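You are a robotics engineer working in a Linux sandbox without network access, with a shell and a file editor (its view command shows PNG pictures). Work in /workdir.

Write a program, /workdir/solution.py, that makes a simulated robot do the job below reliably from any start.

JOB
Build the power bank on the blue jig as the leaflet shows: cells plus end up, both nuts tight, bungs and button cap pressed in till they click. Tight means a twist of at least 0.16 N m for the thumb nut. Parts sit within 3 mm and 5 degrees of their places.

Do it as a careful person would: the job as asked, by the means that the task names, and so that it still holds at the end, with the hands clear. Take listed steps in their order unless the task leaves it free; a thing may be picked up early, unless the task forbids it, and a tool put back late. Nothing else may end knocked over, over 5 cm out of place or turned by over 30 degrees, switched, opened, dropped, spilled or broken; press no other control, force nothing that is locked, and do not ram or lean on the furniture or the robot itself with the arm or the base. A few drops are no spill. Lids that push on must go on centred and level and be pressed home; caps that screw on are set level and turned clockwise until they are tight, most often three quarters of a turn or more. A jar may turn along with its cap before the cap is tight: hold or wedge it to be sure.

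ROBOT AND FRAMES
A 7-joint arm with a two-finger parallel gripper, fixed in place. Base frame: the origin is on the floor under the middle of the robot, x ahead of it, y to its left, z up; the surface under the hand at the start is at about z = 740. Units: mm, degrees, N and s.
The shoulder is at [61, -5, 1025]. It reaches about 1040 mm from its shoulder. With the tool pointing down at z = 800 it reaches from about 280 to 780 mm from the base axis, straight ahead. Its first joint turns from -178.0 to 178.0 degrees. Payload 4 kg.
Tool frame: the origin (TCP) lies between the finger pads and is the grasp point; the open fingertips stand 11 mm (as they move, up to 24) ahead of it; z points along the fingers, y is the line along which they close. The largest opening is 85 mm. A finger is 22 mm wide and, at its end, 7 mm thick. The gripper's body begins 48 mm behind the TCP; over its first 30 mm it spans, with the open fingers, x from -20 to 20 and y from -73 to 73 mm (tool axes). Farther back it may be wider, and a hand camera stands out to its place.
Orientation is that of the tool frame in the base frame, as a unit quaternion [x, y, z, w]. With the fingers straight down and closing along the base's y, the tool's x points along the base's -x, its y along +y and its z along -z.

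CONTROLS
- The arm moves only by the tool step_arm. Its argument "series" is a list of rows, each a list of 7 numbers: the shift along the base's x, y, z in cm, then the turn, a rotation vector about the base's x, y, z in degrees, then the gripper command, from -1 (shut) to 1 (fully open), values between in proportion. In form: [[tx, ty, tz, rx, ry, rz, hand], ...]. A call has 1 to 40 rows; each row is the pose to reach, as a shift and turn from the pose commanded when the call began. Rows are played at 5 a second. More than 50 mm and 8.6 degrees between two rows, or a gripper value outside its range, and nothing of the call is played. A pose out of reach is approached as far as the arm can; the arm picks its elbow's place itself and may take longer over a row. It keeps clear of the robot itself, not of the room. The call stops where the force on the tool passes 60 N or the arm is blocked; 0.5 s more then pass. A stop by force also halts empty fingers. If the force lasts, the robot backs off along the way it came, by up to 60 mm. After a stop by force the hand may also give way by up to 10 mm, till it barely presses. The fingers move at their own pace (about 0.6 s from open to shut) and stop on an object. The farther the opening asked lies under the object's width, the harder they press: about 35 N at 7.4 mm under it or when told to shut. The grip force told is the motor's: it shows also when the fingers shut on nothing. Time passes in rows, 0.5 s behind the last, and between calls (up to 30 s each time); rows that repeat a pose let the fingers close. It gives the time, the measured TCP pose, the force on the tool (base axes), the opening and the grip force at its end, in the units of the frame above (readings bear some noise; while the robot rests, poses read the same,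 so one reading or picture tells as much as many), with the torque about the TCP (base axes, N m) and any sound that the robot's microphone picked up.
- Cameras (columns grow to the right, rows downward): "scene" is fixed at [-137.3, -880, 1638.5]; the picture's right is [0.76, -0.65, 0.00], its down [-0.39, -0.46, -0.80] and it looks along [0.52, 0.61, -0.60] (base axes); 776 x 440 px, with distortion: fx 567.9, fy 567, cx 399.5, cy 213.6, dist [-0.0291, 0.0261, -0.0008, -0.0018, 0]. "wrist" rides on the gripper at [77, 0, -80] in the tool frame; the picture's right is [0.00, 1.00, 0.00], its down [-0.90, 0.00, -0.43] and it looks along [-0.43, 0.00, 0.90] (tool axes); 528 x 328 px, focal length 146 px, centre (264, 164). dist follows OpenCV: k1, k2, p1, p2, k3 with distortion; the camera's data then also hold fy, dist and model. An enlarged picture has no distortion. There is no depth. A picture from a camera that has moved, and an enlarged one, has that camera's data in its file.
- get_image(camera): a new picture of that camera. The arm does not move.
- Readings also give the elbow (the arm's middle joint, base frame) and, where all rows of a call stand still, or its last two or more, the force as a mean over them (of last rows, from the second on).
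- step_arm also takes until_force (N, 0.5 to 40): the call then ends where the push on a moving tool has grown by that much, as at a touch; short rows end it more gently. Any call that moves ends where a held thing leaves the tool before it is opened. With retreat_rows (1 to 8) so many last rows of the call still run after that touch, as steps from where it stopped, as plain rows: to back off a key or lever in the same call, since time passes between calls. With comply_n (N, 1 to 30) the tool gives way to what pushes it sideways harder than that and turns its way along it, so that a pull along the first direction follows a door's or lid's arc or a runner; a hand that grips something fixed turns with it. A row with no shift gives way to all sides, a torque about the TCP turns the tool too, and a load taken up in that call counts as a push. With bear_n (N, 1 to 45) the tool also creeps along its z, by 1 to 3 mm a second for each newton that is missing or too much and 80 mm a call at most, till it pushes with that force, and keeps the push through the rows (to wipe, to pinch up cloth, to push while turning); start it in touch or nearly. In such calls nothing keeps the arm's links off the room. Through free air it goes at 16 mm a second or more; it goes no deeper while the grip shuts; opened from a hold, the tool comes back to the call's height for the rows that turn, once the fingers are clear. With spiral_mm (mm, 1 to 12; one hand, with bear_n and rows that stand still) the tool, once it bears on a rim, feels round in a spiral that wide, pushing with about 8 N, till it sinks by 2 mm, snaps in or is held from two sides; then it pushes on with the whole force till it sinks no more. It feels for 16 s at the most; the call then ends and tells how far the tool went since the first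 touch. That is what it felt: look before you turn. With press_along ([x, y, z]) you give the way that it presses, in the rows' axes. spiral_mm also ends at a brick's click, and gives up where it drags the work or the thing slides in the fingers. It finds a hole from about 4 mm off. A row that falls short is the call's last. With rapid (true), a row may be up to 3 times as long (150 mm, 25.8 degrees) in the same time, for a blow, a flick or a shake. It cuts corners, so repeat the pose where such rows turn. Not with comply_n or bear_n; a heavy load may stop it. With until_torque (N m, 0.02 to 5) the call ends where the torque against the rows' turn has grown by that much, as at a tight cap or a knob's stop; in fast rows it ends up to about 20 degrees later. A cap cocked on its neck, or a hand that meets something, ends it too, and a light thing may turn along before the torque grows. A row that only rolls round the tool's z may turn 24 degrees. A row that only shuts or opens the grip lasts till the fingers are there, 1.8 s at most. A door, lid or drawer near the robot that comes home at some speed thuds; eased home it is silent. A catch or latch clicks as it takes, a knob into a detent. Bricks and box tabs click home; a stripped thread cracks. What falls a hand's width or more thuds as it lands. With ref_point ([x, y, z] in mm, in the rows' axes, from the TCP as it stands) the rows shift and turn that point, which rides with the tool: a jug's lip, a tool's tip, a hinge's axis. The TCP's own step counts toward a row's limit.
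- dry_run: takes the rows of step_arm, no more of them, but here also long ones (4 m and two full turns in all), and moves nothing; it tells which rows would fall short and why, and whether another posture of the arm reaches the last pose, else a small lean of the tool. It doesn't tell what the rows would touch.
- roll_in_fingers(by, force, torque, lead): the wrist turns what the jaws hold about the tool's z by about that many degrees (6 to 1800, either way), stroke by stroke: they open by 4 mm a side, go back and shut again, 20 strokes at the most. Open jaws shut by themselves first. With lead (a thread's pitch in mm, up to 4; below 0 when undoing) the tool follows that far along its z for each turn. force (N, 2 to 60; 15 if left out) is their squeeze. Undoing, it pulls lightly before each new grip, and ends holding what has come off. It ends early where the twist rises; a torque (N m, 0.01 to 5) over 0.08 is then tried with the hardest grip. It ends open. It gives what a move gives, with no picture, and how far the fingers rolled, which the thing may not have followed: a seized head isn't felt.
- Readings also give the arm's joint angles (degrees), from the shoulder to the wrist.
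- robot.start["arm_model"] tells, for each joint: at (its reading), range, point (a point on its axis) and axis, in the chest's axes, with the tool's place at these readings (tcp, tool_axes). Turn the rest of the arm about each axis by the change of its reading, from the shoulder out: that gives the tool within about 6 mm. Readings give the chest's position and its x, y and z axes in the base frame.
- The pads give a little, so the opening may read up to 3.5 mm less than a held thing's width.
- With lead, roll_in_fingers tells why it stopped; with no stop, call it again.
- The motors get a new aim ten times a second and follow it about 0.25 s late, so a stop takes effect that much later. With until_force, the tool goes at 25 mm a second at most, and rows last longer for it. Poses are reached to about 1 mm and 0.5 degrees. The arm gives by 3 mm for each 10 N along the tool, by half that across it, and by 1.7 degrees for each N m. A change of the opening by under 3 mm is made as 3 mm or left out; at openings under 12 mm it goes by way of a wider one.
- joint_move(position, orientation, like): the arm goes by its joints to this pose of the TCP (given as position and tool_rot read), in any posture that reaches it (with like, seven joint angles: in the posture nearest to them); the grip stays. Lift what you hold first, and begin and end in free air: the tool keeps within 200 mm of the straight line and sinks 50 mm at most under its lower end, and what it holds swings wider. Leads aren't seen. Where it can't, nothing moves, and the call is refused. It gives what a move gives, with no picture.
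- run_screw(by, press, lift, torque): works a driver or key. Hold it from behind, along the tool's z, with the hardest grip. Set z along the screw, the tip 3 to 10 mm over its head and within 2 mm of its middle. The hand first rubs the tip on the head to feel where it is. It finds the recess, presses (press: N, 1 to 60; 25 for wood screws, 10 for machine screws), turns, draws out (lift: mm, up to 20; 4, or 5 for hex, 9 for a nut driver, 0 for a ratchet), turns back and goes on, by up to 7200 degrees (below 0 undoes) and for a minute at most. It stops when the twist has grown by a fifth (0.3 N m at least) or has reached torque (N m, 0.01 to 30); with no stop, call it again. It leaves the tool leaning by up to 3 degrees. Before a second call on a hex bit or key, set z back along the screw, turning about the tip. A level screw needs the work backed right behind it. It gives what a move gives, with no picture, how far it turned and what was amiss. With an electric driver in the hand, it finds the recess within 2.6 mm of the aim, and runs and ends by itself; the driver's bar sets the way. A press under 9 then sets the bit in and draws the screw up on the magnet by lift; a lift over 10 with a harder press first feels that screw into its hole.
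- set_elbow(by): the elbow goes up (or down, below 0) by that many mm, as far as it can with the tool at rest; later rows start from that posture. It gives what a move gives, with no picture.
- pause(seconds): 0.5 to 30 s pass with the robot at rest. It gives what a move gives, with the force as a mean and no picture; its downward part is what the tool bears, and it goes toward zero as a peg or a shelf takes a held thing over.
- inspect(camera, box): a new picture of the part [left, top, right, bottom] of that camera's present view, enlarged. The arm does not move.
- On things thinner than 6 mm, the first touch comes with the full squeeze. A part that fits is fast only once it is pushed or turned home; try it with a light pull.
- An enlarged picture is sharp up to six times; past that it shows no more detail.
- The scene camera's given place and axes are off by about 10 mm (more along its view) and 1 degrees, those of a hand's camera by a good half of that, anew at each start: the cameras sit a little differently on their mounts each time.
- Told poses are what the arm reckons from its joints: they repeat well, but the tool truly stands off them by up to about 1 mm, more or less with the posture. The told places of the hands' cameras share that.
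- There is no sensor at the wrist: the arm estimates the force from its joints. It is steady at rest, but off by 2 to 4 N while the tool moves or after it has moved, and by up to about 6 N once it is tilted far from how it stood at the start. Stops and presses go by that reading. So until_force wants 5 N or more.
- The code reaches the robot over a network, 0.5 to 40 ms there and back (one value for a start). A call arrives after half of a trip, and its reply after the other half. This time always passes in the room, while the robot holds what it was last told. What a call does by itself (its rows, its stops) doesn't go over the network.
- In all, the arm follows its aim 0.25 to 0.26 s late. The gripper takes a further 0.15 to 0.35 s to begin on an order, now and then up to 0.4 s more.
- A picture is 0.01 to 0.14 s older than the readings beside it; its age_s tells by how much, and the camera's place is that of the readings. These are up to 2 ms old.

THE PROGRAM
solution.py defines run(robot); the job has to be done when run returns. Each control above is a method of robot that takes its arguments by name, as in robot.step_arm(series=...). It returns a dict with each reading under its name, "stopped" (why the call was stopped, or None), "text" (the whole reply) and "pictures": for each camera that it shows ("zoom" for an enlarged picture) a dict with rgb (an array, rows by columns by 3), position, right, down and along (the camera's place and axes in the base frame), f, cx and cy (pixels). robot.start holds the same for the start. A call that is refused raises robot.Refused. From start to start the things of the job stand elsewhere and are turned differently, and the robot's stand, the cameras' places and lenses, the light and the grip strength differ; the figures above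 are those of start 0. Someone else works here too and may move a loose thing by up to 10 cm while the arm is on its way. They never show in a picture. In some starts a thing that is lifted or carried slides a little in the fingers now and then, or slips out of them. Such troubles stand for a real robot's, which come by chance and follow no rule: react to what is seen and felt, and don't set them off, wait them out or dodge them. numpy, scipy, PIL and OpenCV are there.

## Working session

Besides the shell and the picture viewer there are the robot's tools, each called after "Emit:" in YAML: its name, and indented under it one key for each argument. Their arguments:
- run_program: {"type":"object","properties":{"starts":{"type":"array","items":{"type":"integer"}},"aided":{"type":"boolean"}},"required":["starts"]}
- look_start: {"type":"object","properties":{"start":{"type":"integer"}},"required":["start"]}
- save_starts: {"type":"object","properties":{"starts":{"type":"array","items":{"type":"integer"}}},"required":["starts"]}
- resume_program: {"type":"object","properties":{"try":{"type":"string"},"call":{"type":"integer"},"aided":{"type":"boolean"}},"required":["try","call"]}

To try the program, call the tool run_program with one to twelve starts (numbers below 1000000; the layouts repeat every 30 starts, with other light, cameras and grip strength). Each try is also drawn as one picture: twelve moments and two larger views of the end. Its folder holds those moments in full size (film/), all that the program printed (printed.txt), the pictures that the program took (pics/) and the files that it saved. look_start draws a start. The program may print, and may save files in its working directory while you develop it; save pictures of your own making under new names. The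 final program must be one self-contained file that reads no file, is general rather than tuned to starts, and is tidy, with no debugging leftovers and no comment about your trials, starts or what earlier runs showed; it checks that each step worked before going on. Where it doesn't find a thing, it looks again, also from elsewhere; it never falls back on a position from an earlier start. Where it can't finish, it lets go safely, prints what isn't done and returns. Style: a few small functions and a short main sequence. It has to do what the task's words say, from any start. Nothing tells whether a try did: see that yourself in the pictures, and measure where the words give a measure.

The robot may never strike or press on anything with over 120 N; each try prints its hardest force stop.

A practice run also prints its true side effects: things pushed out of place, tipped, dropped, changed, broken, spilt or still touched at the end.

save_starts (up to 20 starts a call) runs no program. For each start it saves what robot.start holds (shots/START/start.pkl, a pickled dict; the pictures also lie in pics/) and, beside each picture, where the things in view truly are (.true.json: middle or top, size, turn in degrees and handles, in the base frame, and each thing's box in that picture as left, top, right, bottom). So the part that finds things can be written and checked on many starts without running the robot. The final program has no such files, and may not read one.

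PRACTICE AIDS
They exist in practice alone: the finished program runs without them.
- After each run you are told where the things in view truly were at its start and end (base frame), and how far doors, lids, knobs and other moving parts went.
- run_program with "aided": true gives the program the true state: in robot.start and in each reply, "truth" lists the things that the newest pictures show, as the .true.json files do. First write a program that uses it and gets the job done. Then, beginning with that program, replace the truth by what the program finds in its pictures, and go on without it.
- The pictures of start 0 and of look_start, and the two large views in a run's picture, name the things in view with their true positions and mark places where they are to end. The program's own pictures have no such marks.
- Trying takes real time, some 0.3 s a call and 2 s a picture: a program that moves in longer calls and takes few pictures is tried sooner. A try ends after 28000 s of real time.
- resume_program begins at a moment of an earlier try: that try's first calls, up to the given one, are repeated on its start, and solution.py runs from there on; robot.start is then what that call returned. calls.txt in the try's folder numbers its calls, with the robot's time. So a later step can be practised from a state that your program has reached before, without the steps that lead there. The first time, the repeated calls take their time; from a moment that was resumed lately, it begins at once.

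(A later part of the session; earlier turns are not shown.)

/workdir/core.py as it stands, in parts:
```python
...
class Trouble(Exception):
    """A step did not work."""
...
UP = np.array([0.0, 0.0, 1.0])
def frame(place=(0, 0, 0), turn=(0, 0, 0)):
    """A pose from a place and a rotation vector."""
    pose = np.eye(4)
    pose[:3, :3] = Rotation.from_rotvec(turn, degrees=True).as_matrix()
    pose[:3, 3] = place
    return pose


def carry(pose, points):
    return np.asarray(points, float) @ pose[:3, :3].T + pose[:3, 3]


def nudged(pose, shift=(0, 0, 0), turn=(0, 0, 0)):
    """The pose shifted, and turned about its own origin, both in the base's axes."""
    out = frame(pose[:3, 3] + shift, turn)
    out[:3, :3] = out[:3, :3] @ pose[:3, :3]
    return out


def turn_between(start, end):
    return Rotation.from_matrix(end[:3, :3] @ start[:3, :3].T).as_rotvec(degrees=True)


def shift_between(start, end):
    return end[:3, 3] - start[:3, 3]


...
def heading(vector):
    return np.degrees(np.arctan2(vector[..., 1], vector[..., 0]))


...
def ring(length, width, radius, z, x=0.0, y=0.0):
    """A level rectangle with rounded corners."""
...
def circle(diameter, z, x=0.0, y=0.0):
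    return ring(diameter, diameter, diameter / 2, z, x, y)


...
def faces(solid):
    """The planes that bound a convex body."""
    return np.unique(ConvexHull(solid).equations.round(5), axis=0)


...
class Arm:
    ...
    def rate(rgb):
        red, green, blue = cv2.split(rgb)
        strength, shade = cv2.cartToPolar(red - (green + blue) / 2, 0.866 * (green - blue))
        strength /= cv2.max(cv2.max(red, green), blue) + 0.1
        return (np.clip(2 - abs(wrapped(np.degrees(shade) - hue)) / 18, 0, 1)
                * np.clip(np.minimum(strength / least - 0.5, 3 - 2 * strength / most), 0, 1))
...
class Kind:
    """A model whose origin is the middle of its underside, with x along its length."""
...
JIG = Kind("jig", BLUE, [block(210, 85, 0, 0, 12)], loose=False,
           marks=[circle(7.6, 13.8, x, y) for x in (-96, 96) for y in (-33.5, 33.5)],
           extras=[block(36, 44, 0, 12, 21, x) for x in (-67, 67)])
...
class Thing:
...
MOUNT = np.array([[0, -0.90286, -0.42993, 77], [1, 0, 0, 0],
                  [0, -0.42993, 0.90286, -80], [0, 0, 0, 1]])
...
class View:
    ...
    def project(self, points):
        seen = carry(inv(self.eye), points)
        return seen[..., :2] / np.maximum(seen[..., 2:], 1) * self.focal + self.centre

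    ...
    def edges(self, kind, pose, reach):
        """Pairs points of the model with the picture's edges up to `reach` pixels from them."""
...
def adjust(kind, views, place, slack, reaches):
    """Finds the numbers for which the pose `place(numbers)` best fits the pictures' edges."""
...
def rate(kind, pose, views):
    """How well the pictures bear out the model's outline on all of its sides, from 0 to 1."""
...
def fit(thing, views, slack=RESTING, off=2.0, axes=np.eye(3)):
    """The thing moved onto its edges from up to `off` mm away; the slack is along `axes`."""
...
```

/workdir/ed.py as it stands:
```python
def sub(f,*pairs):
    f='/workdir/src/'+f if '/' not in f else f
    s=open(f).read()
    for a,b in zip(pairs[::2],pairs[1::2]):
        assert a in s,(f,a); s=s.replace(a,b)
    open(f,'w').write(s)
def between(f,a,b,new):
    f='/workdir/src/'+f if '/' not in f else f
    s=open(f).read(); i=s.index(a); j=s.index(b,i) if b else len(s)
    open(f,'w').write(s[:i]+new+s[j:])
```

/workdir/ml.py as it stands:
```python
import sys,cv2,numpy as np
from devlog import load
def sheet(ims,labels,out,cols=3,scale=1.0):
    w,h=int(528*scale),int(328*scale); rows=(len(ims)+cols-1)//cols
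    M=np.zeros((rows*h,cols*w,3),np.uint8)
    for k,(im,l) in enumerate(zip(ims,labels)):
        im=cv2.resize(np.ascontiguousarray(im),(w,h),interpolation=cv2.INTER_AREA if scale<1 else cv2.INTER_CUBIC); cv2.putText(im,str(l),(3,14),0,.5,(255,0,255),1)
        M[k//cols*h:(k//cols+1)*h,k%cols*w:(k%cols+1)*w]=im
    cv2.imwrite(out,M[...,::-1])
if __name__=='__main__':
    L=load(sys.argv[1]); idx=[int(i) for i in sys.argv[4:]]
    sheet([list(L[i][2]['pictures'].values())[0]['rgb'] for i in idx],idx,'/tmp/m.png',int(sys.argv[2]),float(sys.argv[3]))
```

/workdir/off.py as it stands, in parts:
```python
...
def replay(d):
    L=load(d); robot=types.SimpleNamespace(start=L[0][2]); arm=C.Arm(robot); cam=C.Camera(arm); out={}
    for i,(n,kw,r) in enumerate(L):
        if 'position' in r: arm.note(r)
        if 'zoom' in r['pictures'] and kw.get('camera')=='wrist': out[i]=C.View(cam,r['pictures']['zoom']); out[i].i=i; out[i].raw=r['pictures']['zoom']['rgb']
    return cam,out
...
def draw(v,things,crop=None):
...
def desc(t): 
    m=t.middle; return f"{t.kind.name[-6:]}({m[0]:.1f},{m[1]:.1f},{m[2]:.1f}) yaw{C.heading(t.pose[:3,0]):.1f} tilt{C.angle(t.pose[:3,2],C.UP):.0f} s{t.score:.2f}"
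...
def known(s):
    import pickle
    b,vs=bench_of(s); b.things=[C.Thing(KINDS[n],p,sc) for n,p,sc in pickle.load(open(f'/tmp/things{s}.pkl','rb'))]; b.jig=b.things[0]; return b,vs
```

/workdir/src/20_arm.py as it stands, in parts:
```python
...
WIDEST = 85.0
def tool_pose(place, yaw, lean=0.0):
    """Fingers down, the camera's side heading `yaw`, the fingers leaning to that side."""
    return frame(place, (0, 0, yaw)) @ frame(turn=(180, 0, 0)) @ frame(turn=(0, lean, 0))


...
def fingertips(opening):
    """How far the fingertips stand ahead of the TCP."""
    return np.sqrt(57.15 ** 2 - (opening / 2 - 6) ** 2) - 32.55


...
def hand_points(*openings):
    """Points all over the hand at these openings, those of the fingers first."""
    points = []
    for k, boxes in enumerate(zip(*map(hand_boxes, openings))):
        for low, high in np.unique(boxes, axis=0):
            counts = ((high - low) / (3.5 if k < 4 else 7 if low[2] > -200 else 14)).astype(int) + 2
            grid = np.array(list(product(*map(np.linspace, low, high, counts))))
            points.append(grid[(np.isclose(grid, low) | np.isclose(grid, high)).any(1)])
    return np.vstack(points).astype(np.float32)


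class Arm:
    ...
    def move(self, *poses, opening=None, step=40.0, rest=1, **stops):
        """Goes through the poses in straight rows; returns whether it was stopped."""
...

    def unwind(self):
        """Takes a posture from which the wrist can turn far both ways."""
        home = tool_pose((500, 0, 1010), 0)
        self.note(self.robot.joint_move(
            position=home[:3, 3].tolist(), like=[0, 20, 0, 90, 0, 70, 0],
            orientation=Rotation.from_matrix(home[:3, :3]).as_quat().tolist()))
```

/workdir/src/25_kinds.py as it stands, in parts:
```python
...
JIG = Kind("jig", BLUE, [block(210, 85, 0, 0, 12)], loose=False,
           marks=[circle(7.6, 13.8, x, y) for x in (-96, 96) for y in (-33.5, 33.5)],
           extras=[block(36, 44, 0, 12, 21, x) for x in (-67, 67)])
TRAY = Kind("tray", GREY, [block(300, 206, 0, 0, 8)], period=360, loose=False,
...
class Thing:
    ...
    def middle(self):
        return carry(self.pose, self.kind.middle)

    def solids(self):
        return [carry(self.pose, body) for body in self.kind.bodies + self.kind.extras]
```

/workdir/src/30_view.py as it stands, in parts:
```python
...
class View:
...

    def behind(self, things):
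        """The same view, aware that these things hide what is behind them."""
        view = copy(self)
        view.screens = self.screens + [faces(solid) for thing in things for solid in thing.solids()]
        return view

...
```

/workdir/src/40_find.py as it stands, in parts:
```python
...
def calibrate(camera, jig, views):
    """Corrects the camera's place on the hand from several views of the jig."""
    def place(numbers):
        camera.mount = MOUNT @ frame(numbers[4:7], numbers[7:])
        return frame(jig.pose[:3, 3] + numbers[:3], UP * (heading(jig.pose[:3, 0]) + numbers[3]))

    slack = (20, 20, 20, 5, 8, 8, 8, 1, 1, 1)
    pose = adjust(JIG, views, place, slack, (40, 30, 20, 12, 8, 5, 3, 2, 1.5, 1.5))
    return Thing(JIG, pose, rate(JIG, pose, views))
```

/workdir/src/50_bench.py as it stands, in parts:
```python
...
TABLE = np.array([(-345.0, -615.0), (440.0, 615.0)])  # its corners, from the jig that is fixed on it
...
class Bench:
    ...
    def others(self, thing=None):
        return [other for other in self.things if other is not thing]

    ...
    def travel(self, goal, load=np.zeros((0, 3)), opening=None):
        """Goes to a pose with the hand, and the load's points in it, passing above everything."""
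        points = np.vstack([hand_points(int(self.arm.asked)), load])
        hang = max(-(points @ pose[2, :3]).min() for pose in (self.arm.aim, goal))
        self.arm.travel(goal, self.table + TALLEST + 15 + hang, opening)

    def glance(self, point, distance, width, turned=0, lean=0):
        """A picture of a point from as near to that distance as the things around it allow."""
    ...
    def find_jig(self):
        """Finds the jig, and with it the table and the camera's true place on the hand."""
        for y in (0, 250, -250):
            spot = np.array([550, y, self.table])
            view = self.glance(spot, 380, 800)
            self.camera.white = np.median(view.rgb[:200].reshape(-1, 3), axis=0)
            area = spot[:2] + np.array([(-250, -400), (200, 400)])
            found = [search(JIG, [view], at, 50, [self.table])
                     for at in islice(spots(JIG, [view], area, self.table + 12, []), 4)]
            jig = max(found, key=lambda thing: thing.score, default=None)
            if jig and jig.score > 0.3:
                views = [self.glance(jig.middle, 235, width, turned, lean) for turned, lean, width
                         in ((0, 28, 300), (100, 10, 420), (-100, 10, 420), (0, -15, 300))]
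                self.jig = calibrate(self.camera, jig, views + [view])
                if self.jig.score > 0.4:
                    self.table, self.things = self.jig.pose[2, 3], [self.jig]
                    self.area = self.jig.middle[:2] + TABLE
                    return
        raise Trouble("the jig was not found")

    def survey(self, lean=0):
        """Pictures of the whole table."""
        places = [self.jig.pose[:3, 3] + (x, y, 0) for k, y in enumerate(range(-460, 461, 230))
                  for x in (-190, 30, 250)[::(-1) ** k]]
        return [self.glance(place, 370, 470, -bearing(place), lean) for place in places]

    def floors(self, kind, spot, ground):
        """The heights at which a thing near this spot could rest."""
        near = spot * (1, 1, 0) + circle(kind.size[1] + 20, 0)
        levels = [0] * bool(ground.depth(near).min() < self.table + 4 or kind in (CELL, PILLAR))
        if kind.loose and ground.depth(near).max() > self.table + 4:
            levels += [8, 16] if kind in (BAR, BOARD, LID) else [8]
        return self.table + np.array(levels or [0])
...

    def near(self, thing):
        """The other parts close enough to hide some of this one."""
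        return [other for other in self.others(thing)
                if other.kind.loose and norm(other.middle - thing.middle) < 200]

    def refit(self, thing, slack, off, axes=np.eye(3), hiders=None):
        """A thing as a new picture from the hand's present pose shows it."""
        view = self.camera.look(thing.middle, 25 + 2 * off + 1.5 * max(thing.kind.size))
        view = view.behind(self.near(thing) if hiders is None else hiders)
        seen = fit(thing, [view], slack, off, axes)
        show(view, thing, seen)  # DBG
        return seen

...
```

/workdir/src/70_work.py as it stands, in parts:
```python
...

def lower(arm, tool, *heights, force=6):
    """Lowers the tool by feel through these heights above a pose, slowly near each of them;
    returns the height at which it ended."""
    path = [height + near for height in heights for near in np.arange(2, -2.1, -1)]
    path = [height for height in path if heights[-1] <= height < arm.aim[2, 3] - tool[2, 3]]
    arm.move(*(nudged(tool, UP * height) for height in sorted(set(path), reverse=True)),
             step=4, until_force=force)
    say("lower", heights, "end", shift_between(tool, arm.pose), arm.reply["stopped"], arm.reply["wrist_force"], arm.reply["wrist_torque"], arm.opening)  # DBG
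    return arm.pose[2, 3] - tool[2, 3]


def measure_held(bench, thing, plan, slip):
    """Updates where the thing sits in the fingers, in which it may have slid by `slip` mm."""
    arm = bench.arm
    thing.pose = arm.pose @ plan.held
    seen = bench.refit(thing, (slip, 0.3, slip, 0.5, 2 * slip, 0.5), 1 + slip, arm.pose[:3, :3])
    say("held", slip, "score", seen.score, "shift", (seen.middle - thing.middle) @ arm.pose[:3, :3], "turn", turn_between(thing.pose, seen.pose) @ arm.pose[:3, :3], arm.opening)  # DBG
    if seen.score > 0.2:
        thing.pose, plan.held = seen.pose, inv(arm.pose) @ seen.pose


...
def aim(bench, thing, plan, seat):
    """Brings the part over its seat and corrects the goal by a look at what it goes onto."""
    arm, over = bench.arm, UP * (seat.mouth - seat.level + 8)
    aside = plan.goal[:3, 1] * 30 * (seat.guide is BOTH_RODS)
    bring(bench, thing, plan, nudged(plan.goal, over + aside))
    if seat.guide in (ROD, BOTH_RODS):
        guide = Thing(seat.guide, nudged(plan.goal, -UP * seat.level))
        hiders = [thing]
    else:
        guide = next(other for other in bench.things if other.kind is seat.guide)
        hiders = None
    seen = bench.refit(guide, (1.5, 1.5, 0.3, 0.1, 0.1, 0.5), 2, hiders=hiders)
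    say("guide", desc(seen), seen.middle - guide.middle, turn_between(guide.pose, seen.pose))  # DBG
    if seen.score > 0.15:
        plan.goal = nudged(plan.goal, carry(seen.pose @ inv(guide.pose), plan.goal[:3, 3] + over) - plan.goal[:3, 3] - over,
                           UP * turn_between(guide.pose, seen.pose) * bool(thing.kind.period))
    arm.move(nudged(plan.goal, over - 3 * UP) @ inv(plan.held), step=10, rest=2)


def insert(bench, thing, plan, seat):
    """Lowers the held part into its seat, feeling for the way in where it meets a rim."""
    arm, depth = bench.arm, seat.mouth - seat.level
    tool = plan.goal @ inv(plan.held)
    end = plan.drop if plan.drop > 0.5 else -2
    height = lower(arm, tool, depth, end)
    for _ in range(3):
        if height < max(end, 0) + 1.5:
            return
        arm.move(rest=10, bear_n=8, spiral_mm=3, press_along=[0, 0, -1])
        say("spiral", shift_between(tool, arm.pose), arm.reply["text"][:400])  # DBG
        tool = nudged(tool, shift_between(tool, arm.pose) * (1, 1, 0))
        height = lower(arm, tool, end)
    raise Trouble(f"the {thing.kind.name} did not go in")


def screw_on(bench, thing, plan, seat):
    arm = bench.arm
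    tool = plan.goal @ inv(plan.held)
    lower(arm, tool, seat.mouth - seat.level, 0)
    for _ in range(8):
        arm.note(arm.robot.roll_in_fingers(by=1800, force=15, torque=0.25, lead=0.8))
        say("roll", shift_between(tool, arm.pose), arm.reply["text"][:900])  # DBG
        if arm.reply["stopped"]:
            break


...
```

Emit:
run_program:
  starts: [0]

```text
start 0: the program ran to its end; ended at 171 s after 70 calls; force stops 0; side effects: pb foot is still touched; picture: runs/013_start0/film.png
truly, at the start (base frame, mm): cell cradle middle [664.0, 197.0, 800.0], turned 82.0 degrees; round cell middle [382.0, 340.0, 772.0], turned -86.0 degrees; round cell middle [500.0, 301.0, 780.0], turned -44.0 degrees; round cell middle [415.0, 104.0, 772.0], turned -63.0 degrees; round cell middle [707.0, 442.0, 772.0], turned 127.0 degrees; round cell middle [611.0, 250.0, 772.0], turned 109.0 degrees; round cell middle [648.0, 33.0, 772.0], turned 83.0 degrees; brass pillar middle [681.0, 88.0, 763.0], turned -151.0 degrees; nylon spacer middle [453.0, -226.0, 744.0], turned 102.0 degrees; brass pillar middle [550.0, 344.0, 771.0], turned 15.0 degrees; nylon spacer middle [473.0, -243.0, 746.0], turned -87.0 degrees; contact bar middle [523.0, -220.0, 760.0], turned -90.0 degrees; booster board middle [588.0, -220.0, 762.0], turned -90.0 degrees; case sleeve middle [755.0, 313.0, 785.0], turned -90.0 degrees; port lid middle [653.0, -220.0, 760.0], turned -90.0 degrees; thumb nut middle [750.0, -232.0, 746.0], turned 7.0 degrees
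truly, at the end (base frame, mm): cell cradle middle [545.0, 5.0, 912.0], turned -90.0 degrees; round cell middle [382.0, 340.0, 772.0], turned -86.0 degrees; round cell middle [500.0, 301.0, 780.0], turned -44.0 degrees; round cell middle [415.0, 104.0, 772.0], turned -63.0 degrees; round cell middle [707.0, 442.0, 772.0], turned 127.0 degrees; round cell middle [611.0, 250.0, 772.0], turned 109.0 degrees; round cell middle [648.0, 33.0, 772.0], turned 83.0 degrees; brass pillar middle [681.0, 88.0, 763.0], turned -151.0 degrees; nylon spacer middle [453.0, -226.0, 744.0], turned 102.0 degrees; brass pillar middle [550.0, 344.0, 771.0], turned 15.0 degrees; nylon spacer middle [473.0, -243.0, 746.0], turned -87.0 degrees; contact bar middle [523.0, -220.0, 760.0], turned -90.0 degrees; booster board middle [588.0, -220.0, 762.0], turned -90.0 degrees; case sleeve middle [755.0, 313.0, 785.0], turned -90.0 degrees; port lid middle [653.0, -220.0, 760.0], turned -90.0 degrees; thumb nut middle [750.0, -232.0, 746.0], turned 7.0 degrees
Not done: the cradle did not go in
real time 243 calls 71 pics 28
```

```bash
cd /workdir && cat runs/013_start0/trace.txt; ls runs/013_start0; cat > vs.py <<'EOF'
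"""vs.py run cols scale names... : sheet of annotated views"""
import sys,glob,cv2
from ml import sheet
d=glob.glob('/workdir/runs/'+sys.argv[1]+'*')[0]; F=[]
for a in sys.argv[4:]:
    lo,_,hi=a.partition('-'); F+=[f for f in sorted(glob.glob(d+'/v*.jpg')) if int(lo)<=int(f[-10:-6])<=int(hi or lo)]
sheet([cv2.imread(f)[...,::-1] for f in F],[f[-10:-4] for f in F],'/tmp/m.png',int(sys.argv[2]),float(sys.argv[3]))
EOF
rm -f /tmp/m.png; python vs.py 013_start0 3 1 0-100
```

```text
[43] stock jig(546.3,4.4,748.8 y90.1 t0.0 s0.72) leaflet(814.0,-110.2,784.1 y87.7 t2.5 s0.41) sleeve(754.5,313.0,788.0 y89.9 t0.2 s0.65) bar(519.9,-213.9,747.7 y90.1 t0.1 s0.44) board(588.5,-214.2,744.3 y90.6 t0.1 s0.40) cradle(663.9,196.9,756.6 y82.5 t0.1 s0.70) lid(655.8,-220.2,748.0 y89.7 t0.1 s0.33) cell(611.3,250.2,775.2 y2.4 t0.0 s0.66) cell(648.8,33.2,775.2 y2.7 t0.1 s0.66) cell(415.3,104.2,775.7 y4.5 t0.2 s0.61) cell(705.7,440.2,775.9 y15.2 t0.3 s0.61) cell(382.9,339.8,775.9 y-3.1 t0.0 s0.60) cell(497.9,302.5,775.0 y-2.6 t0.1 s0.36) pillar(680.5,87.7,767.5 y2.9 t0.3 s0.65) pillar(551.4,340.8,765.8 y-0.3 t0.1 s0.39) bung(380.6,-454.6,748.6 y153.2 t89.9 s0.67) bung(703.4,-274.8,750.1 y110.6 t90.0 s0.45) cap(348.8,-7.6,751.5 y-5.3 t0.1 s0.52) nut(749.6,-231.9,749.3 y2.0 t0.0 s0.62) nut(569.6,-398.7,754.7 y90.7 t90.1 s0.41) spacer(453.1,-226.0,748.4 y0.2 t0.0 s0.43) spacer(700.4,-277.1,757.2 y127.2 t90.0 s0.33)
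[43] checkpoint 43
[43] ===== cradle 0
[48] examine cradle(663.9,196.9,756.6 y82.5 t0.1 s0.70) cradle(664.1,196.6,754.3 y82.3 t0.1 s0.68) cradle(664.1,196.7,754.3 y82.3 t0.3 s0.68)
[48] plan 0.91 26 [11, 11] drop 0 tool z [0.0, 0.0, -1.0] [0.0, 0.0, -1.0] held [2.0, -0.0, 33.17]
[51] hover cradle(663.4,197.3,754.5 y82.1 t0.3 s0.59) [-0.63, 0.7, 0.2]
[53] lower [0] end [0.01, 0.09, 0.48] None [-0.1, 0.0, 1.1] [0.15, 0.11, 0.19] 37.6
[54] grip 26.0 34.7 [-0.3, 0.3, 1.5]
[55] held 0.7 score 0.57 shift [0.06, 0.27, -0.69] turn [-0.0, -0.71, -0.05] 26.0
[60] held 3 score 0.6 shift [1.31, 0.08, -1.7] turn [0.04, 0.61, -0.16] 26.0
[61] guide jig(546.5,4.2,748.8 y90.2 t0.0 s0.45) [0.25, -0.13, -0.01] [-0.01, 0.0, 0.1]
[63] lower [9, -2] end [-0.34, 1.25, 5.72] stopped in row 8: the force on the tool changed by as much as was asked; the commanded pose now lies on the row's line, as far along as the tool got [-0.7, 2.1, 1.5] [-0.15, -0.16, 0.08] 26.0
[64] spiral [-0.04, 0.65, 2.32] time_s: 140.7
position: [546.1, 1.5, 787.9]
tool_rot: [0.711, 0.703, 0.007, -0.006]
wrist_force: [-2.6, 3.0, 6.2]
mean force: [-0.98, 0.92, 7.28]
wrist_torque: [-0.29, -0.07, 0.3]
opening: 26.0
grip_force: 34.1
joint angles: [-22.7, 48.4, -36.2, 96.6, 35.7, 46.8, 60.0]
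elbow: [346.1, -125.8, 1306.9]
joints allow a turn about the tool's z of: [320.0, -140.0]
the tool went since the first touch: [0.
[65] lower [-2] end [-0.2, -0.1, 2.42] stopped in row 3: the force on the tool changed by as much as was asked; the commanded pose now lies on the row's line, as far along as the tool got [-2.3, 3.3, 0.5] [-0.06, -0.18, 0.01] 26.0
[66] spiral [0.4, 0.5, 2.12] time_s: 159.0
position: [546.5, 2.0, 787.7]
tool_rot: [0.704, 0.71, 0.0, 0.001]
wrist_force: [-4.8, 2.1, 6.2]
mean force: [-1.58, 2.07, 7.01]
wrist_torque: [-0.28, 0.04, -0.49]
opening: 26.0
grip_force: 34.4
joint angles: [-21.1, 48.1, -35.0, 96.5, 35.8, 47.1, 60.5]
elbow: [347.1, -117.9, 1309.0]
joints allow a turn about the tool's z of: [320.0, -140.0]
the tool went since the first touch: [0.6, 
[67] lower [-2] end [0.1, -0.2, 2.22] stopped in row 3: the force on the tool changed by as much as was asked; the commanded pose now lies on the row's line, as far along as the tool got [-2.5, 1.8, 1.1] [-0.23, 0.08, -0.19] 26.0
[68] spiral [-1.5, 0.0, 2.32] time_s: 168.5
position: [545.0, 2.0, 787.9]
tool_rot: [0.705, 0.709, 0.006, 0.015]
wrist_force: [-0.4, 1.1, 1.0]
mean force: [-2.78, 2.31, 7.2]
wrist_torque: [-0.12, 0.18, -0.11]
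opening: 26.0
grip_force: 34.5
joint angles: [-20.5, 46.8, -33.8, 98.7, 36.8, 44.3, 58.7]
elbow: [342.9, -112.0, 1316.0]
joints allow a turn about the tool's z of: [320.0, -140.0]
the tool went since the first touch: [-1.
[69] lower [-2] end [0.9, 0.1, 2.02] stopped in row 4: the force on the tool changed by as much as was asked; the commanded pose now lies on the row's line, as far along as the tool got [-0.5, 1.5, 0.6] [-0.36, -0.04, 0.14] 26.0
calls.txt
checkpoints.pkl
film
film.png
log.pkl
pics
printed.txt
solution.py
trace.txt
v0048_1.jpg
v0048_2.jpg
v0051_1.jpg
v0055_1.jpg
v0060_1.jpg
v0061_1.jpg
```

View /tmp/m.png

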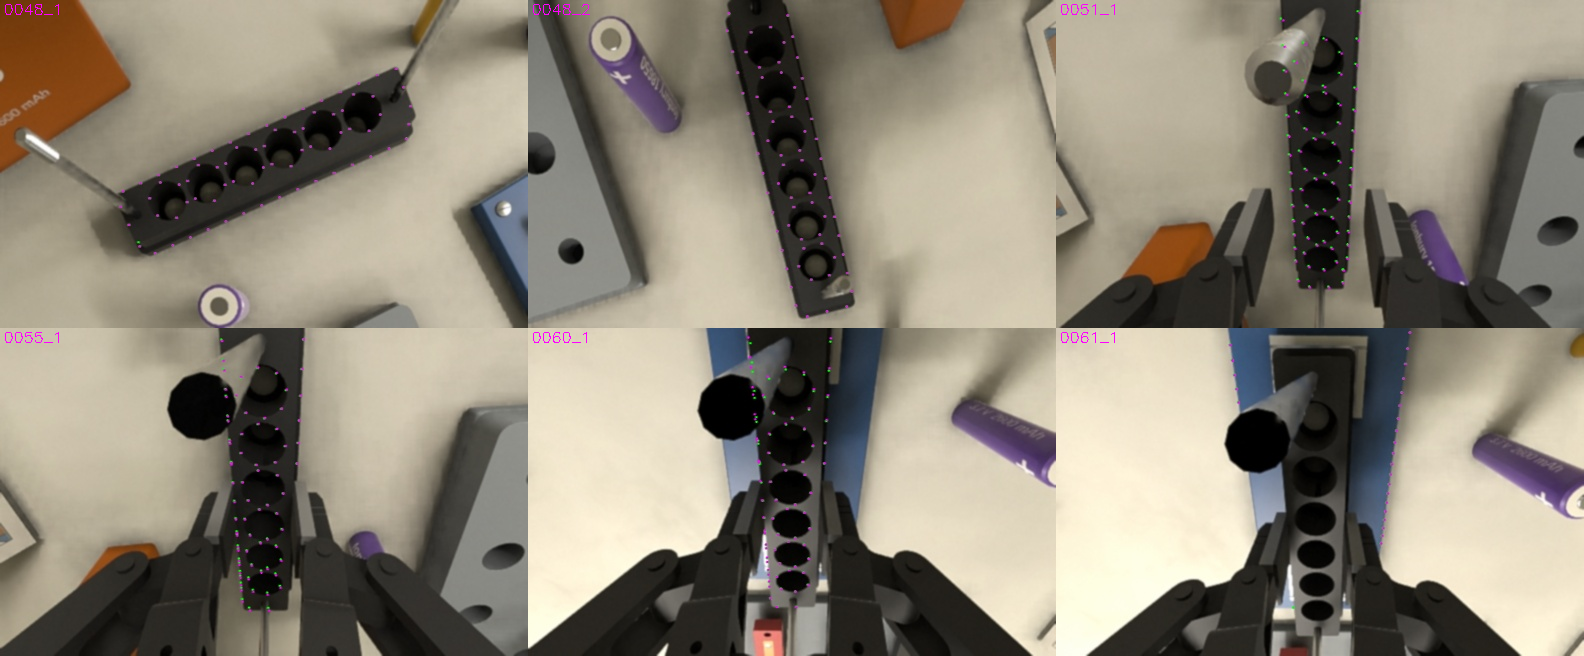

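```bash
cd /workdir && cat > t_cal.py <<'EOF'
from off import *
import sys
from core import *
cam,v=replay('/workdir/runs/013_start0'); V=list(v.values())
cam.white=np.median(V[0].rgb[:200].reshape(-1,3),axis=0)
for zs in (20,0.01):
    jig=Thing(JIG,frame((546,4,740),(0,0,90)))
    def place(n):
        cam.mount=MOUNT@frame(n[4:7],n[7:]); return frame(jig.pose[:3,3]+n[:3],UP*(90+n[3]))
    pose=adjust(JIG,V[:5],place,(20,20,zs,5,8,8,8,1,1,1),(40,30,20,12,8,5,3,2,1.5,1.5))
    d=inv(MOUNT)@cam.mount; j=Thing(JIG,pose,rate(JIG,pose,V[:5]))
    print(desc(j),'mount',(cam.mount-MOUNT)[:3,3].round(2),turn_between(MOUNT,cam.mount).round(2))
    for w in V[:5]:
        f=fit(j,[w],(5,5,5,3,3,3),2); print('  ',(f.middle-j.middle).round(2),turn_between(j.pose,f.pose).round(2),round(f.score,2))
sheet([draw(w,[j]) for w in V[:5]],range(5),'/tmp/m.png',3,1)
EOF
rm -f /tmp/m.png; python t_cal.py
```

```text
jig(546.3,4.4,748.8 y90.1 t0.0 s0.72) mount [ 1.08  5.38 -2.03] [ 0.16 -1.11 -0.5 ]
   [ 0.02 -0.09 -0.34] [ 0.09  0.14 -0.  ] 0.73
   [-0.    0.11  0.1 ] [-0.06  0.25 -0.  ] 0.76
   [0.04 0.25 0.32] [-0.34  0.01  0.01] 0.72
   [0.03 0.02 0.35] [-0.23 -0.05  0.01] 0.72
   [-0.16  0.   -1.6 ] [-0.07 -2.8   0.01] 0.56
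jig(546.3,4.4,746.0 y90.2 t0.0 s0.73) mount [-0.03  5.43  0.77] [ 0.17 -0.95 -0.6 ]
   [-0.07 -0.06 -0.33] [0.12 0.07 0.  ] 0.73
   [-0.06  0.1   0.03] [-0.07  0.08  0.  ] 0.76
   [0.04 0.28 0.23] [-0.27 -0.07  0.03] 0.72
   [ 0.03 -0.01  0.31] [-0.4  -0.03  0.02] 0.72
   [-1.33 -0.12 -1.47] [-0.05 -2.9   0.02] 0.55
```

View /tmp/m.png

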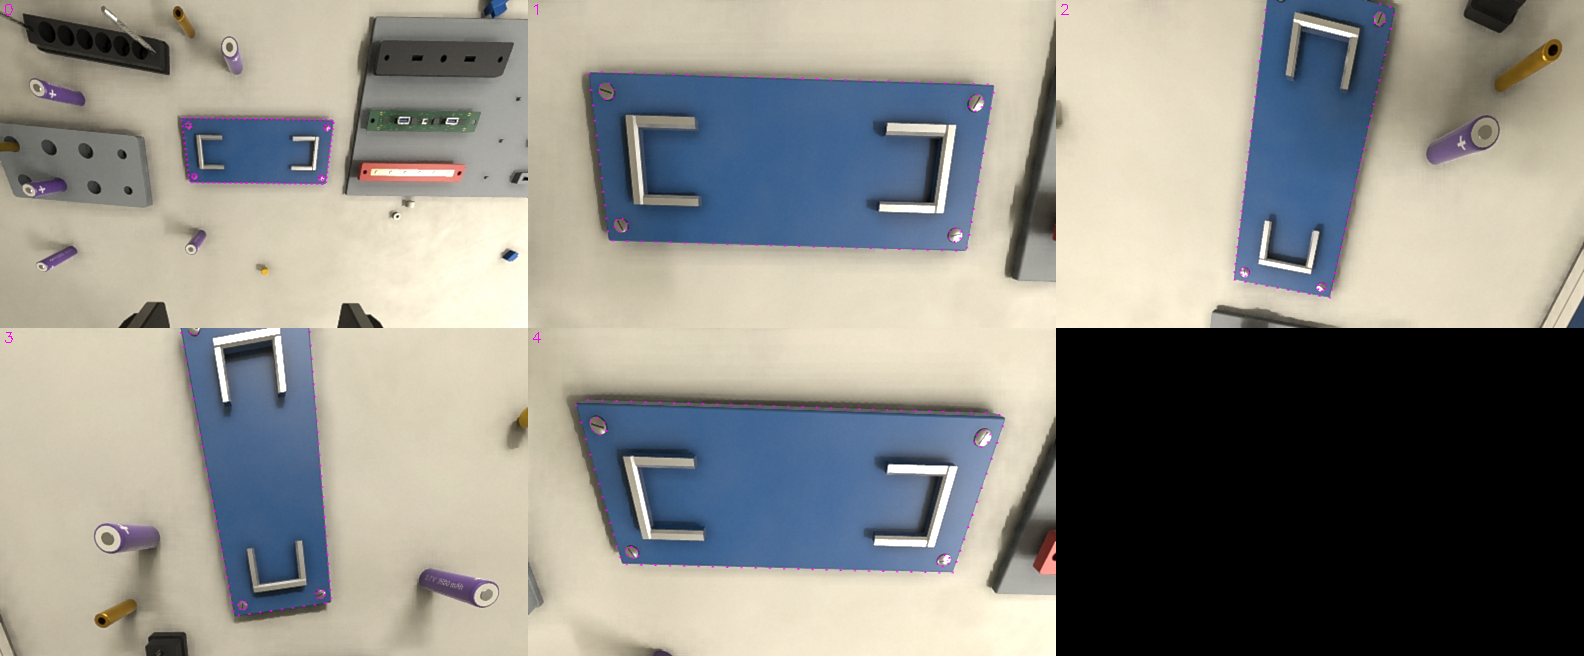

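```bash
cd /workdir && cat >> t_cal.py <<'EOF'
from scipy.optimize import minimize
def nest(p):
    a,t,w,x0,h=p
    M=[]
    for s in (-1,1):
        M.append(ring(t,2*w+2*t,0,h,s*(a+t/2)))
        for q in (-1,1): M.append(ring(a-x0,t,0,h,s*(a+x0)/2,q*(w+t/2)))
    return M
def cost(p,reach):
    k=Kind('n',None,[ring(1,1,0,0)],marks=nest(p)); tot=0
    for w in V[1:5]:
        P,px,n,wt=w.edges(k,j.pose,reach); miss=((w.project(carry(j.pose,P))-px)*n).sum(1); tot+=(wt*np.exp(-(miss/reach*1.5)**2)).mean()
    return -tot/4
p=np.array([79.5,4,16.5,49,20.])
for reach in (5,3,2):
    r=minimize(cost,p,args=(reach,),method='Nelder-Mead',options=dict(initial_simplex=np.vstack([p,p+np.eye(5)*reach/4]),xatol=.02,fatol=1e-4)); p=r.x; print(p.round(2),r.fun)
k=Kind('n',None,[ring(1,1,0,0)],marks=nest(p))
sheet([draw(w,[Thing(k,j.pose)]) for w in V[1:5]],range(5),'/tmp/m.png',2,1.4)
EOF
rm -f /tmp/m.png; python t_cal.py | tail -3
```

```text
[79.87  5.37 16.55 50.12 19.22] -0.7716191255109375
[79.81  5.48 16.47 49.92 19.32] -0.7201290307817565
[79.66  5.7  16.22 49.77 19.51] -0.664565182751232
```

View /tmp/m.png

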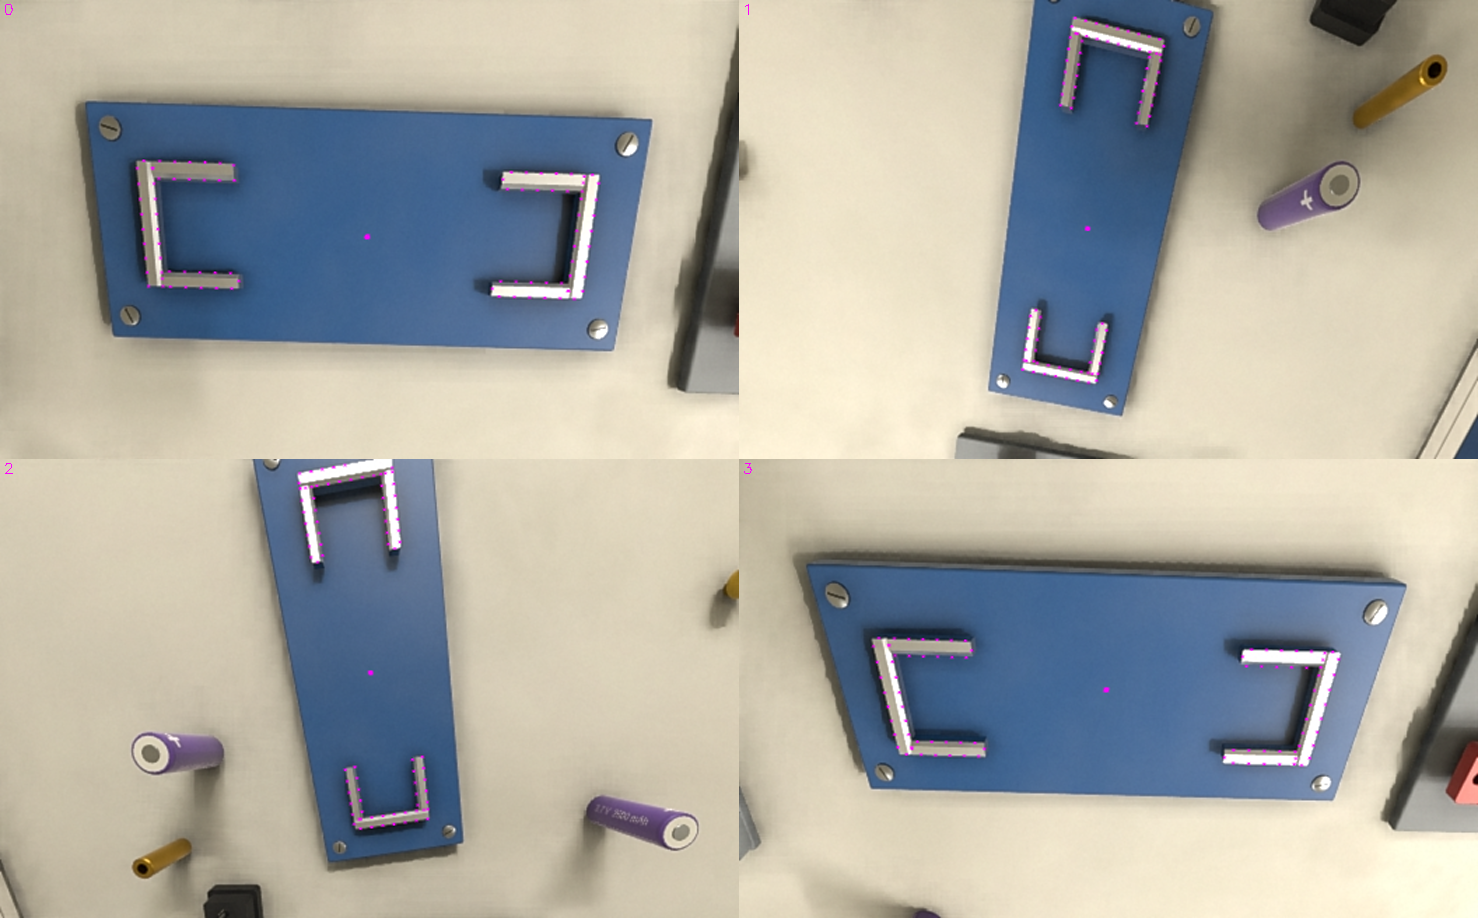

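```bash
cd /workdir && cat > /tmp/e.py <<'EOF'
from ed import *
sub('25_kinds.py','''           marks=[circle(7.6, 13.8, x, y) for x in (-96, 96) for y in (-33.5, 33.5)],
''','''           marks=[ring(210, 85, 0, 12), *(ring(5.4, 44, 0, 19.3, x) for x in (-82.5, 82.5)),
                  *(ring(29.8, 5.4, 0, 19.3, x, y) for x in (-65, 65) for y in (-19.3, 19.3)),
                  *(circle(7.6, 13.8, x, y) for x in (-96, 96) for y in (-33.5, 33.5))],
''')
sub('20_arm.py','(3.5 if k < 4 else 7 if low[2] > -200 else 14)','(3.5 if k < 4 else 4.8 if low[2] > -200 else 14)',
'''    def unwind(self):''','''    def lower(self, tool, *heights, force=6):
        """Lowers the tool by feel through these heights above a pose, slowly near each of them;
        returns the height at which it ended."""
        path = {height + near for height in heights for near in range(-2, 3)
                if heights[-1] <= height + near < self.aim[2, 3] - tool[2, 3]}
        self.move(*(nudged(tool, UP * height) for height in sorted(path, reverse=True)),
                  step=4, until_force=force)
        say("lower", heights, "end", shift_between(tool, self.pose), bool(self.reply["stopped"]), self.reply["wrist_force"], self.reply["wrist_torque"], self.opening)  # DBG
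        return self.pose[2, 3] - tool[2, 3]

    def unwind(self):''')
between('70_work.py','def lower(','def measure_held','')
import re
s=open('src/70_work.py').read(); s=re.sub(r'lower\(((?:bench\.)?arm), ',r'\1.lower(',s); open('src/70_work.py','w').write(s)
sub('40_find.py','slack = (20, 20, 20, 5, 8, 8, 8, 1, 1, 1)','slack = (20, 20, 0.01, 5, 8, 8, 8, 1, 1, 1)',
 '"""Corrects the camera\'s place on the hand from several views of the jig."""','"""Corrects the camera\'s place on the hand from views of the jig, whose height is known."""',
 '''        return frame(jig.pose[:3, 3] + numbers[:3], UP * (heading(jig.pose[:3, 0]) + numbers[3]))''',
 '''        return frame(jig.pose[:3, 3] + numbers[:3], UP * (heading(jig.pose[:3, 0]) + numbers[3]))''')
between('50_bench.py','            if jig and jig.score > 0.3:','    def survey','''            if jig and jig.score > 0.3:
                views = [self.glance(jig.middle, 235, width, turned, lean) for turned, lean, width
                         in ((100, 10, 420), (-100, 10, 420), (0, -15, 300), (0, 28, 300))]
                jig.pose[2, 3] = self.touch(np.r_[jig.middle[:2], self.table + 12]) - 12
                self.jig = calibrate(self.camera, jig, views + [view])
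                say("jig", desc(self.jig), (self.camera.mount - MOUNT)[:3, 3], turn_between(MOUNT, self.camera.mount))  # DBG
                if self.jig.score > 0.4:
                    self.table, self.things = self.jig.pose[2, 3], [self.jig]
                    self.area = self.jig.middle[:2] + TABLE
                    return
        raise Trouble("the jig was not found")

    def touch(self, point):
        """The height of the surface near a point, as the shut fingers feel it."""
        tool = tool_pose(point + UP * fingertips(0), 0)
        self.travel(nudged(tool, 15 * UP), opening=0)
        height = self.arm.lower(tool, 4, 0, -4, -8)
        self.arm.move(nudged(tool, 40 * UP))
        self.arm.move(opening=WIDEST)
        return point[2] + height

''')
sub('30_view.py','''    def behind(self, things):
        """The same view, aware that these things hide what is behind them."""''','''    def behind(self, solids):
        """The same view, aware that these solids hide what is behind them."""''',
'[faces(solid) for thing in things for solid in thing.solids()]','[faces(solid) for solid in solids]')
between('50_bench.py','    def near(','    def refit','''    def near(self, thing):
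        """The solids that may hide some of a thing."""
        return [solid for other in self.others(thing) for solid in other.solids()
                if other.kind.loose and norm(other.middle - thing.middle) < 200
                ] + thing.solids()[len(thing.kind.bodies):]

''')
sub('70_work.py','hiders = [thing]','hiders = thing.solids()','arm.reply["text"][:400]','arm.reply["text"].split("z of:")[-1]','arm.reply["text"][:900]','arm.reply["text"].split("z of:")[-1]')
EOF
python /tmp/e.py; python build.py
```

```text
1183 lines
```

Emit:
run_program:
  starts: [0]

```text
start 0: the program ran to its end; ended at 187 s after 73 calls; force stops 0; side effects: pb foot is still touched; picture: runs/014_start0/film.png
truly, at the start (base frame, mm): cell cradle middle [664.0, 197.0, 800.0], turned 82.0 degrees; round cell middle [382.0, 340.0, 772.0], turned -86.0 degrees; round cell middle [500.0, 301.0, 780.0], turned -44.0 degrees; round cell middle [415.0, 104.0, 772.0], turned -63.0 degrees; round cell middle [707.0, 442.0, 772.0], turned 127.0 degrees; round cell middle [611.0, 250.0, 772.0], turned 109.0 degrees; round cell middle [648.0, 33.0, 772.0], turned 83.0 degrees; brass pillar middle [681.0, 88.0, 763.0], turned -151.0 degrees; nylon spacer middle [453.0, -226.0, 744.0], turned 102.0 degrees; brass pillar middle [550.0, 344.0, 771.0], turned 15.0 degrees; nylon spacer middle [473.0, -243.0, 746.0], turned -87.0 degrees; contact bar middle [523.0, -220.0, 760.0], turned -90.0 degrees; booster board middle [588.0, -220.0, 762.0], turned -90.0 degrees; case sleeve middle [755.0, 313.0, 785.0], turned -90.0 degrees; port lid middle [653.0, -220.0, 760.0], turned -90.0 degrees; thumb nut middle [750.0, -232.0, 746.0], turned 7.0 degrees
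truly, at the end (base frame, mm): cell cradle middle [545.0, 2.0, 912.0], turned -88.0 degrees; round cell middle [382.0, 340.0, 772.0], turned -86.0 degrees; round cell middle [500.0, 301.0, 780.0], turned -44.0 degrees; round cell middle [415.0, 104.0, 772.0], turned -63.0 degrees; round cell middle [707.0, 442.0, 772.0], turned 127.0 degrees; round cell middle [611.0, 250.0, 772.0], turned 109.0 degrees; round cell middle [648.0, 33.0, 772.0], turned 83.0 degrees; brass pillar middle [681.0, 88.0, 763.0], turned -151.0 degrees; nylon spacer middle [453.0, -226.0, 744.0], turned 102.0 degrees; brass pillar middle [550.0, 344.0, 771.0], turned 15.0 degrees; nylon spacer middle [473.0, -243.0, 746.0], turned -87.0 degrees; contact bar middle [523.0, -220.0, 760.0], turned -90.0 degrees; booster board middle [588.0, -220.0, 762.0], turned -90.0 degrees; case sleeve middle [755.0, 313.0, 785.0], turned -90.0 degrees; port lid middle [653.0, -220.0, 760.0], turned -90.0 degrees; thumb nut middle [750.0, -232.0, 746.0], turned 7.0 degrees
Not done: the cradle did not go in
real time 247 calls 74 pics 28
```

```bash
cd /workdir && cat runs/014_start0/trace.txt; rm -f /tmp/m.png; python vs.py 014_start0 3 1 0-100
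```

```text
[14] lower [4, 0, -4, -8] end [0.48, 0.24, -0.58] True [-0.9, 0.4, 1.2] [-0.04, -0.14, 0.06] 0.0
[16] jig jig(546.1,4.3,745.4 y90.1 t0.0 s0.73) [0.01, 5.22, 1.53] [0.16, -1.0, -0.54]
[46] stock jig(546.1,4.3,745.4 y90.1 t0.0 s0.73) leaflet(814.0,-109.6,781.4 y87.9 t2.6 s0.46) sleeve(755.1,312.9,785.6 y90.0 t0.1 s0.62) bar(520.3,-214.4,744.6 y90.9 t0.2 s0.42) board(588.6,-214.0,740.6 y90.9 t0.0 s0.35) cradle(663.7,197.0,752.8 y82.3 t0.1 s0.79) lid(656.1,-220.2,744.4 y89.9 t0.1 s0.33) cell(610.5,250.1,771.8 y-1.3 t0.0 s0.67) cell(648.6,33.3,771.8 y4.1 t0.0 s0.66) cell(706.8,441.3,772.6 y-4.0 t0.3 s0.61) cell(382.5,339.9,772.1 y-4.2 t0.0 s0.59) cell(414.7,104.2,772.5 y4.6 t0.1 s0.58) cell(497.2,302.3,771.5 y-0.4 t0.2 s0.37) pillar(680.8,88.1,763.5 y2.2 t0.3 s0.67) pillar(549.1,346.9,762.4 y0.8 t0.1 s0.35) bung(380.5,-454.1,745.2 y152.8 t89.9 s0.68) bung(704.2,-275.6,746.5 y113.6 t90.0 s0.47) cap(348.1,-7.6,748.0 y-6.0 t0.1 s0.53) nut(750.5,-232.2,746.2 y3.3 t0.1 s0.62) nut(518.0,-399.0,750.7 y96.8 t90.2 s0.42) spacer(452.8,-226.0,744.8 y2.8 t0.0 s0.49) spacer(616.9,-401.4,743.8 y-2.0 t0.0 s0.32)
[46] checkpoint 46
[46] ===== cradle 0
[51] examine cradle(663.7,197.0,752.8 y82.3 t0.1 s0.79) cradle(664.0,196.8,752.1 y82.3 t0.1 s0.78) cradle(663.9,196.8,752.2 y82.3 t0.2 s0.78)
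[51] plan 1.13 26 [11, 11] drop 0 tool z [-0.0, -0.0, -1.0] [0.0, 0.0, -1.0] held [-19.0, -0.0, 33.17]
[54] hover cradle(663.6,197.3,752.3 y82.3 t0.1 s0.66) [-0.35, 0.49, 0.15]
[56] lower [0] end [0.09, 0.44, -0.23] False [-0.2, 1.0, 1.3] [-0.05, -0.05, 0.12] 37.2
[57] grip 26.0 34.6 [-0.6, 0.8, 1.3]
[58] held 0.7 score 0.67 shift [0.36, 0.11, -0.36] turn [0.09, -0.05, -0.05] 26.0
[63] held 3 score 0.74 shift [0.49, 0.08, -0.57] turn [0.03, 0.03, 0.12] 26.0
[64] guide jig(546.3,4.2,745.4 y90.1 t0.0 s0.44) [0.21, -0.18, 0.03] [-0.0, 0.0, -0.0]
[66] lower [9, -2] end [0.65, 0.69, 2.31] True [-0.2, -0.1, 1.2] [-0.16, 0.09, 0.13] 26.0
[67] spiral [-0.45, 0.69, 2.01]  [320.0, -140.0]
the tool went since the first touch: [-0.9, -0.1, 0.0]
chest position: [-0.2, -0.2, 1024.6]
chest axes: [[1.0, 0.0, 0.0001], [0.0, 1.0, 0.0001], [-0.0001, -0.0001, 1.0]]
[68] lower [-2] end [-0.2, 0.0, 2.11] True [-0.9, 0.3, -0.1] [-0.1, -0.05, -0.01] 26.0
[69] spiral [-1.1, 0.5, 2.71]  [320.0, -140.0]
the tool went since the first touch: [-1.1, 0.6, 0.4]
chest position: [-0.2, -0.2, 1024.6]
chest axes: [[1.0, 0.0, 0.0001], [0.0, 1.0, 0.0001], [-0.0001, -0.0001, 1.0]]
[70] lower [-2] end [0.5, 0.0, 2.51] True [0.0, 0.5, 1.2] [-0.17, 0.03, -0.2] 26.0
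[71] spiral [0.9, -1.1, 2.31]  [320.0, -140.0]
the tool went since the first touch: [0.2, -1.1, 0.1]
chest position: [-0.2, -0.0, 1024.6]
chest axes: [[1.0, 0.0, 0.0002], [0.0, 1.0, -0.0001], [-0.0002, 0.0001, 1.0]]
[72] lower [-2] end [0.4, 0.0, 2.11] True [0.5, 2.0, 1.1] [0.08, 0.14, -0.38] 26.8
```

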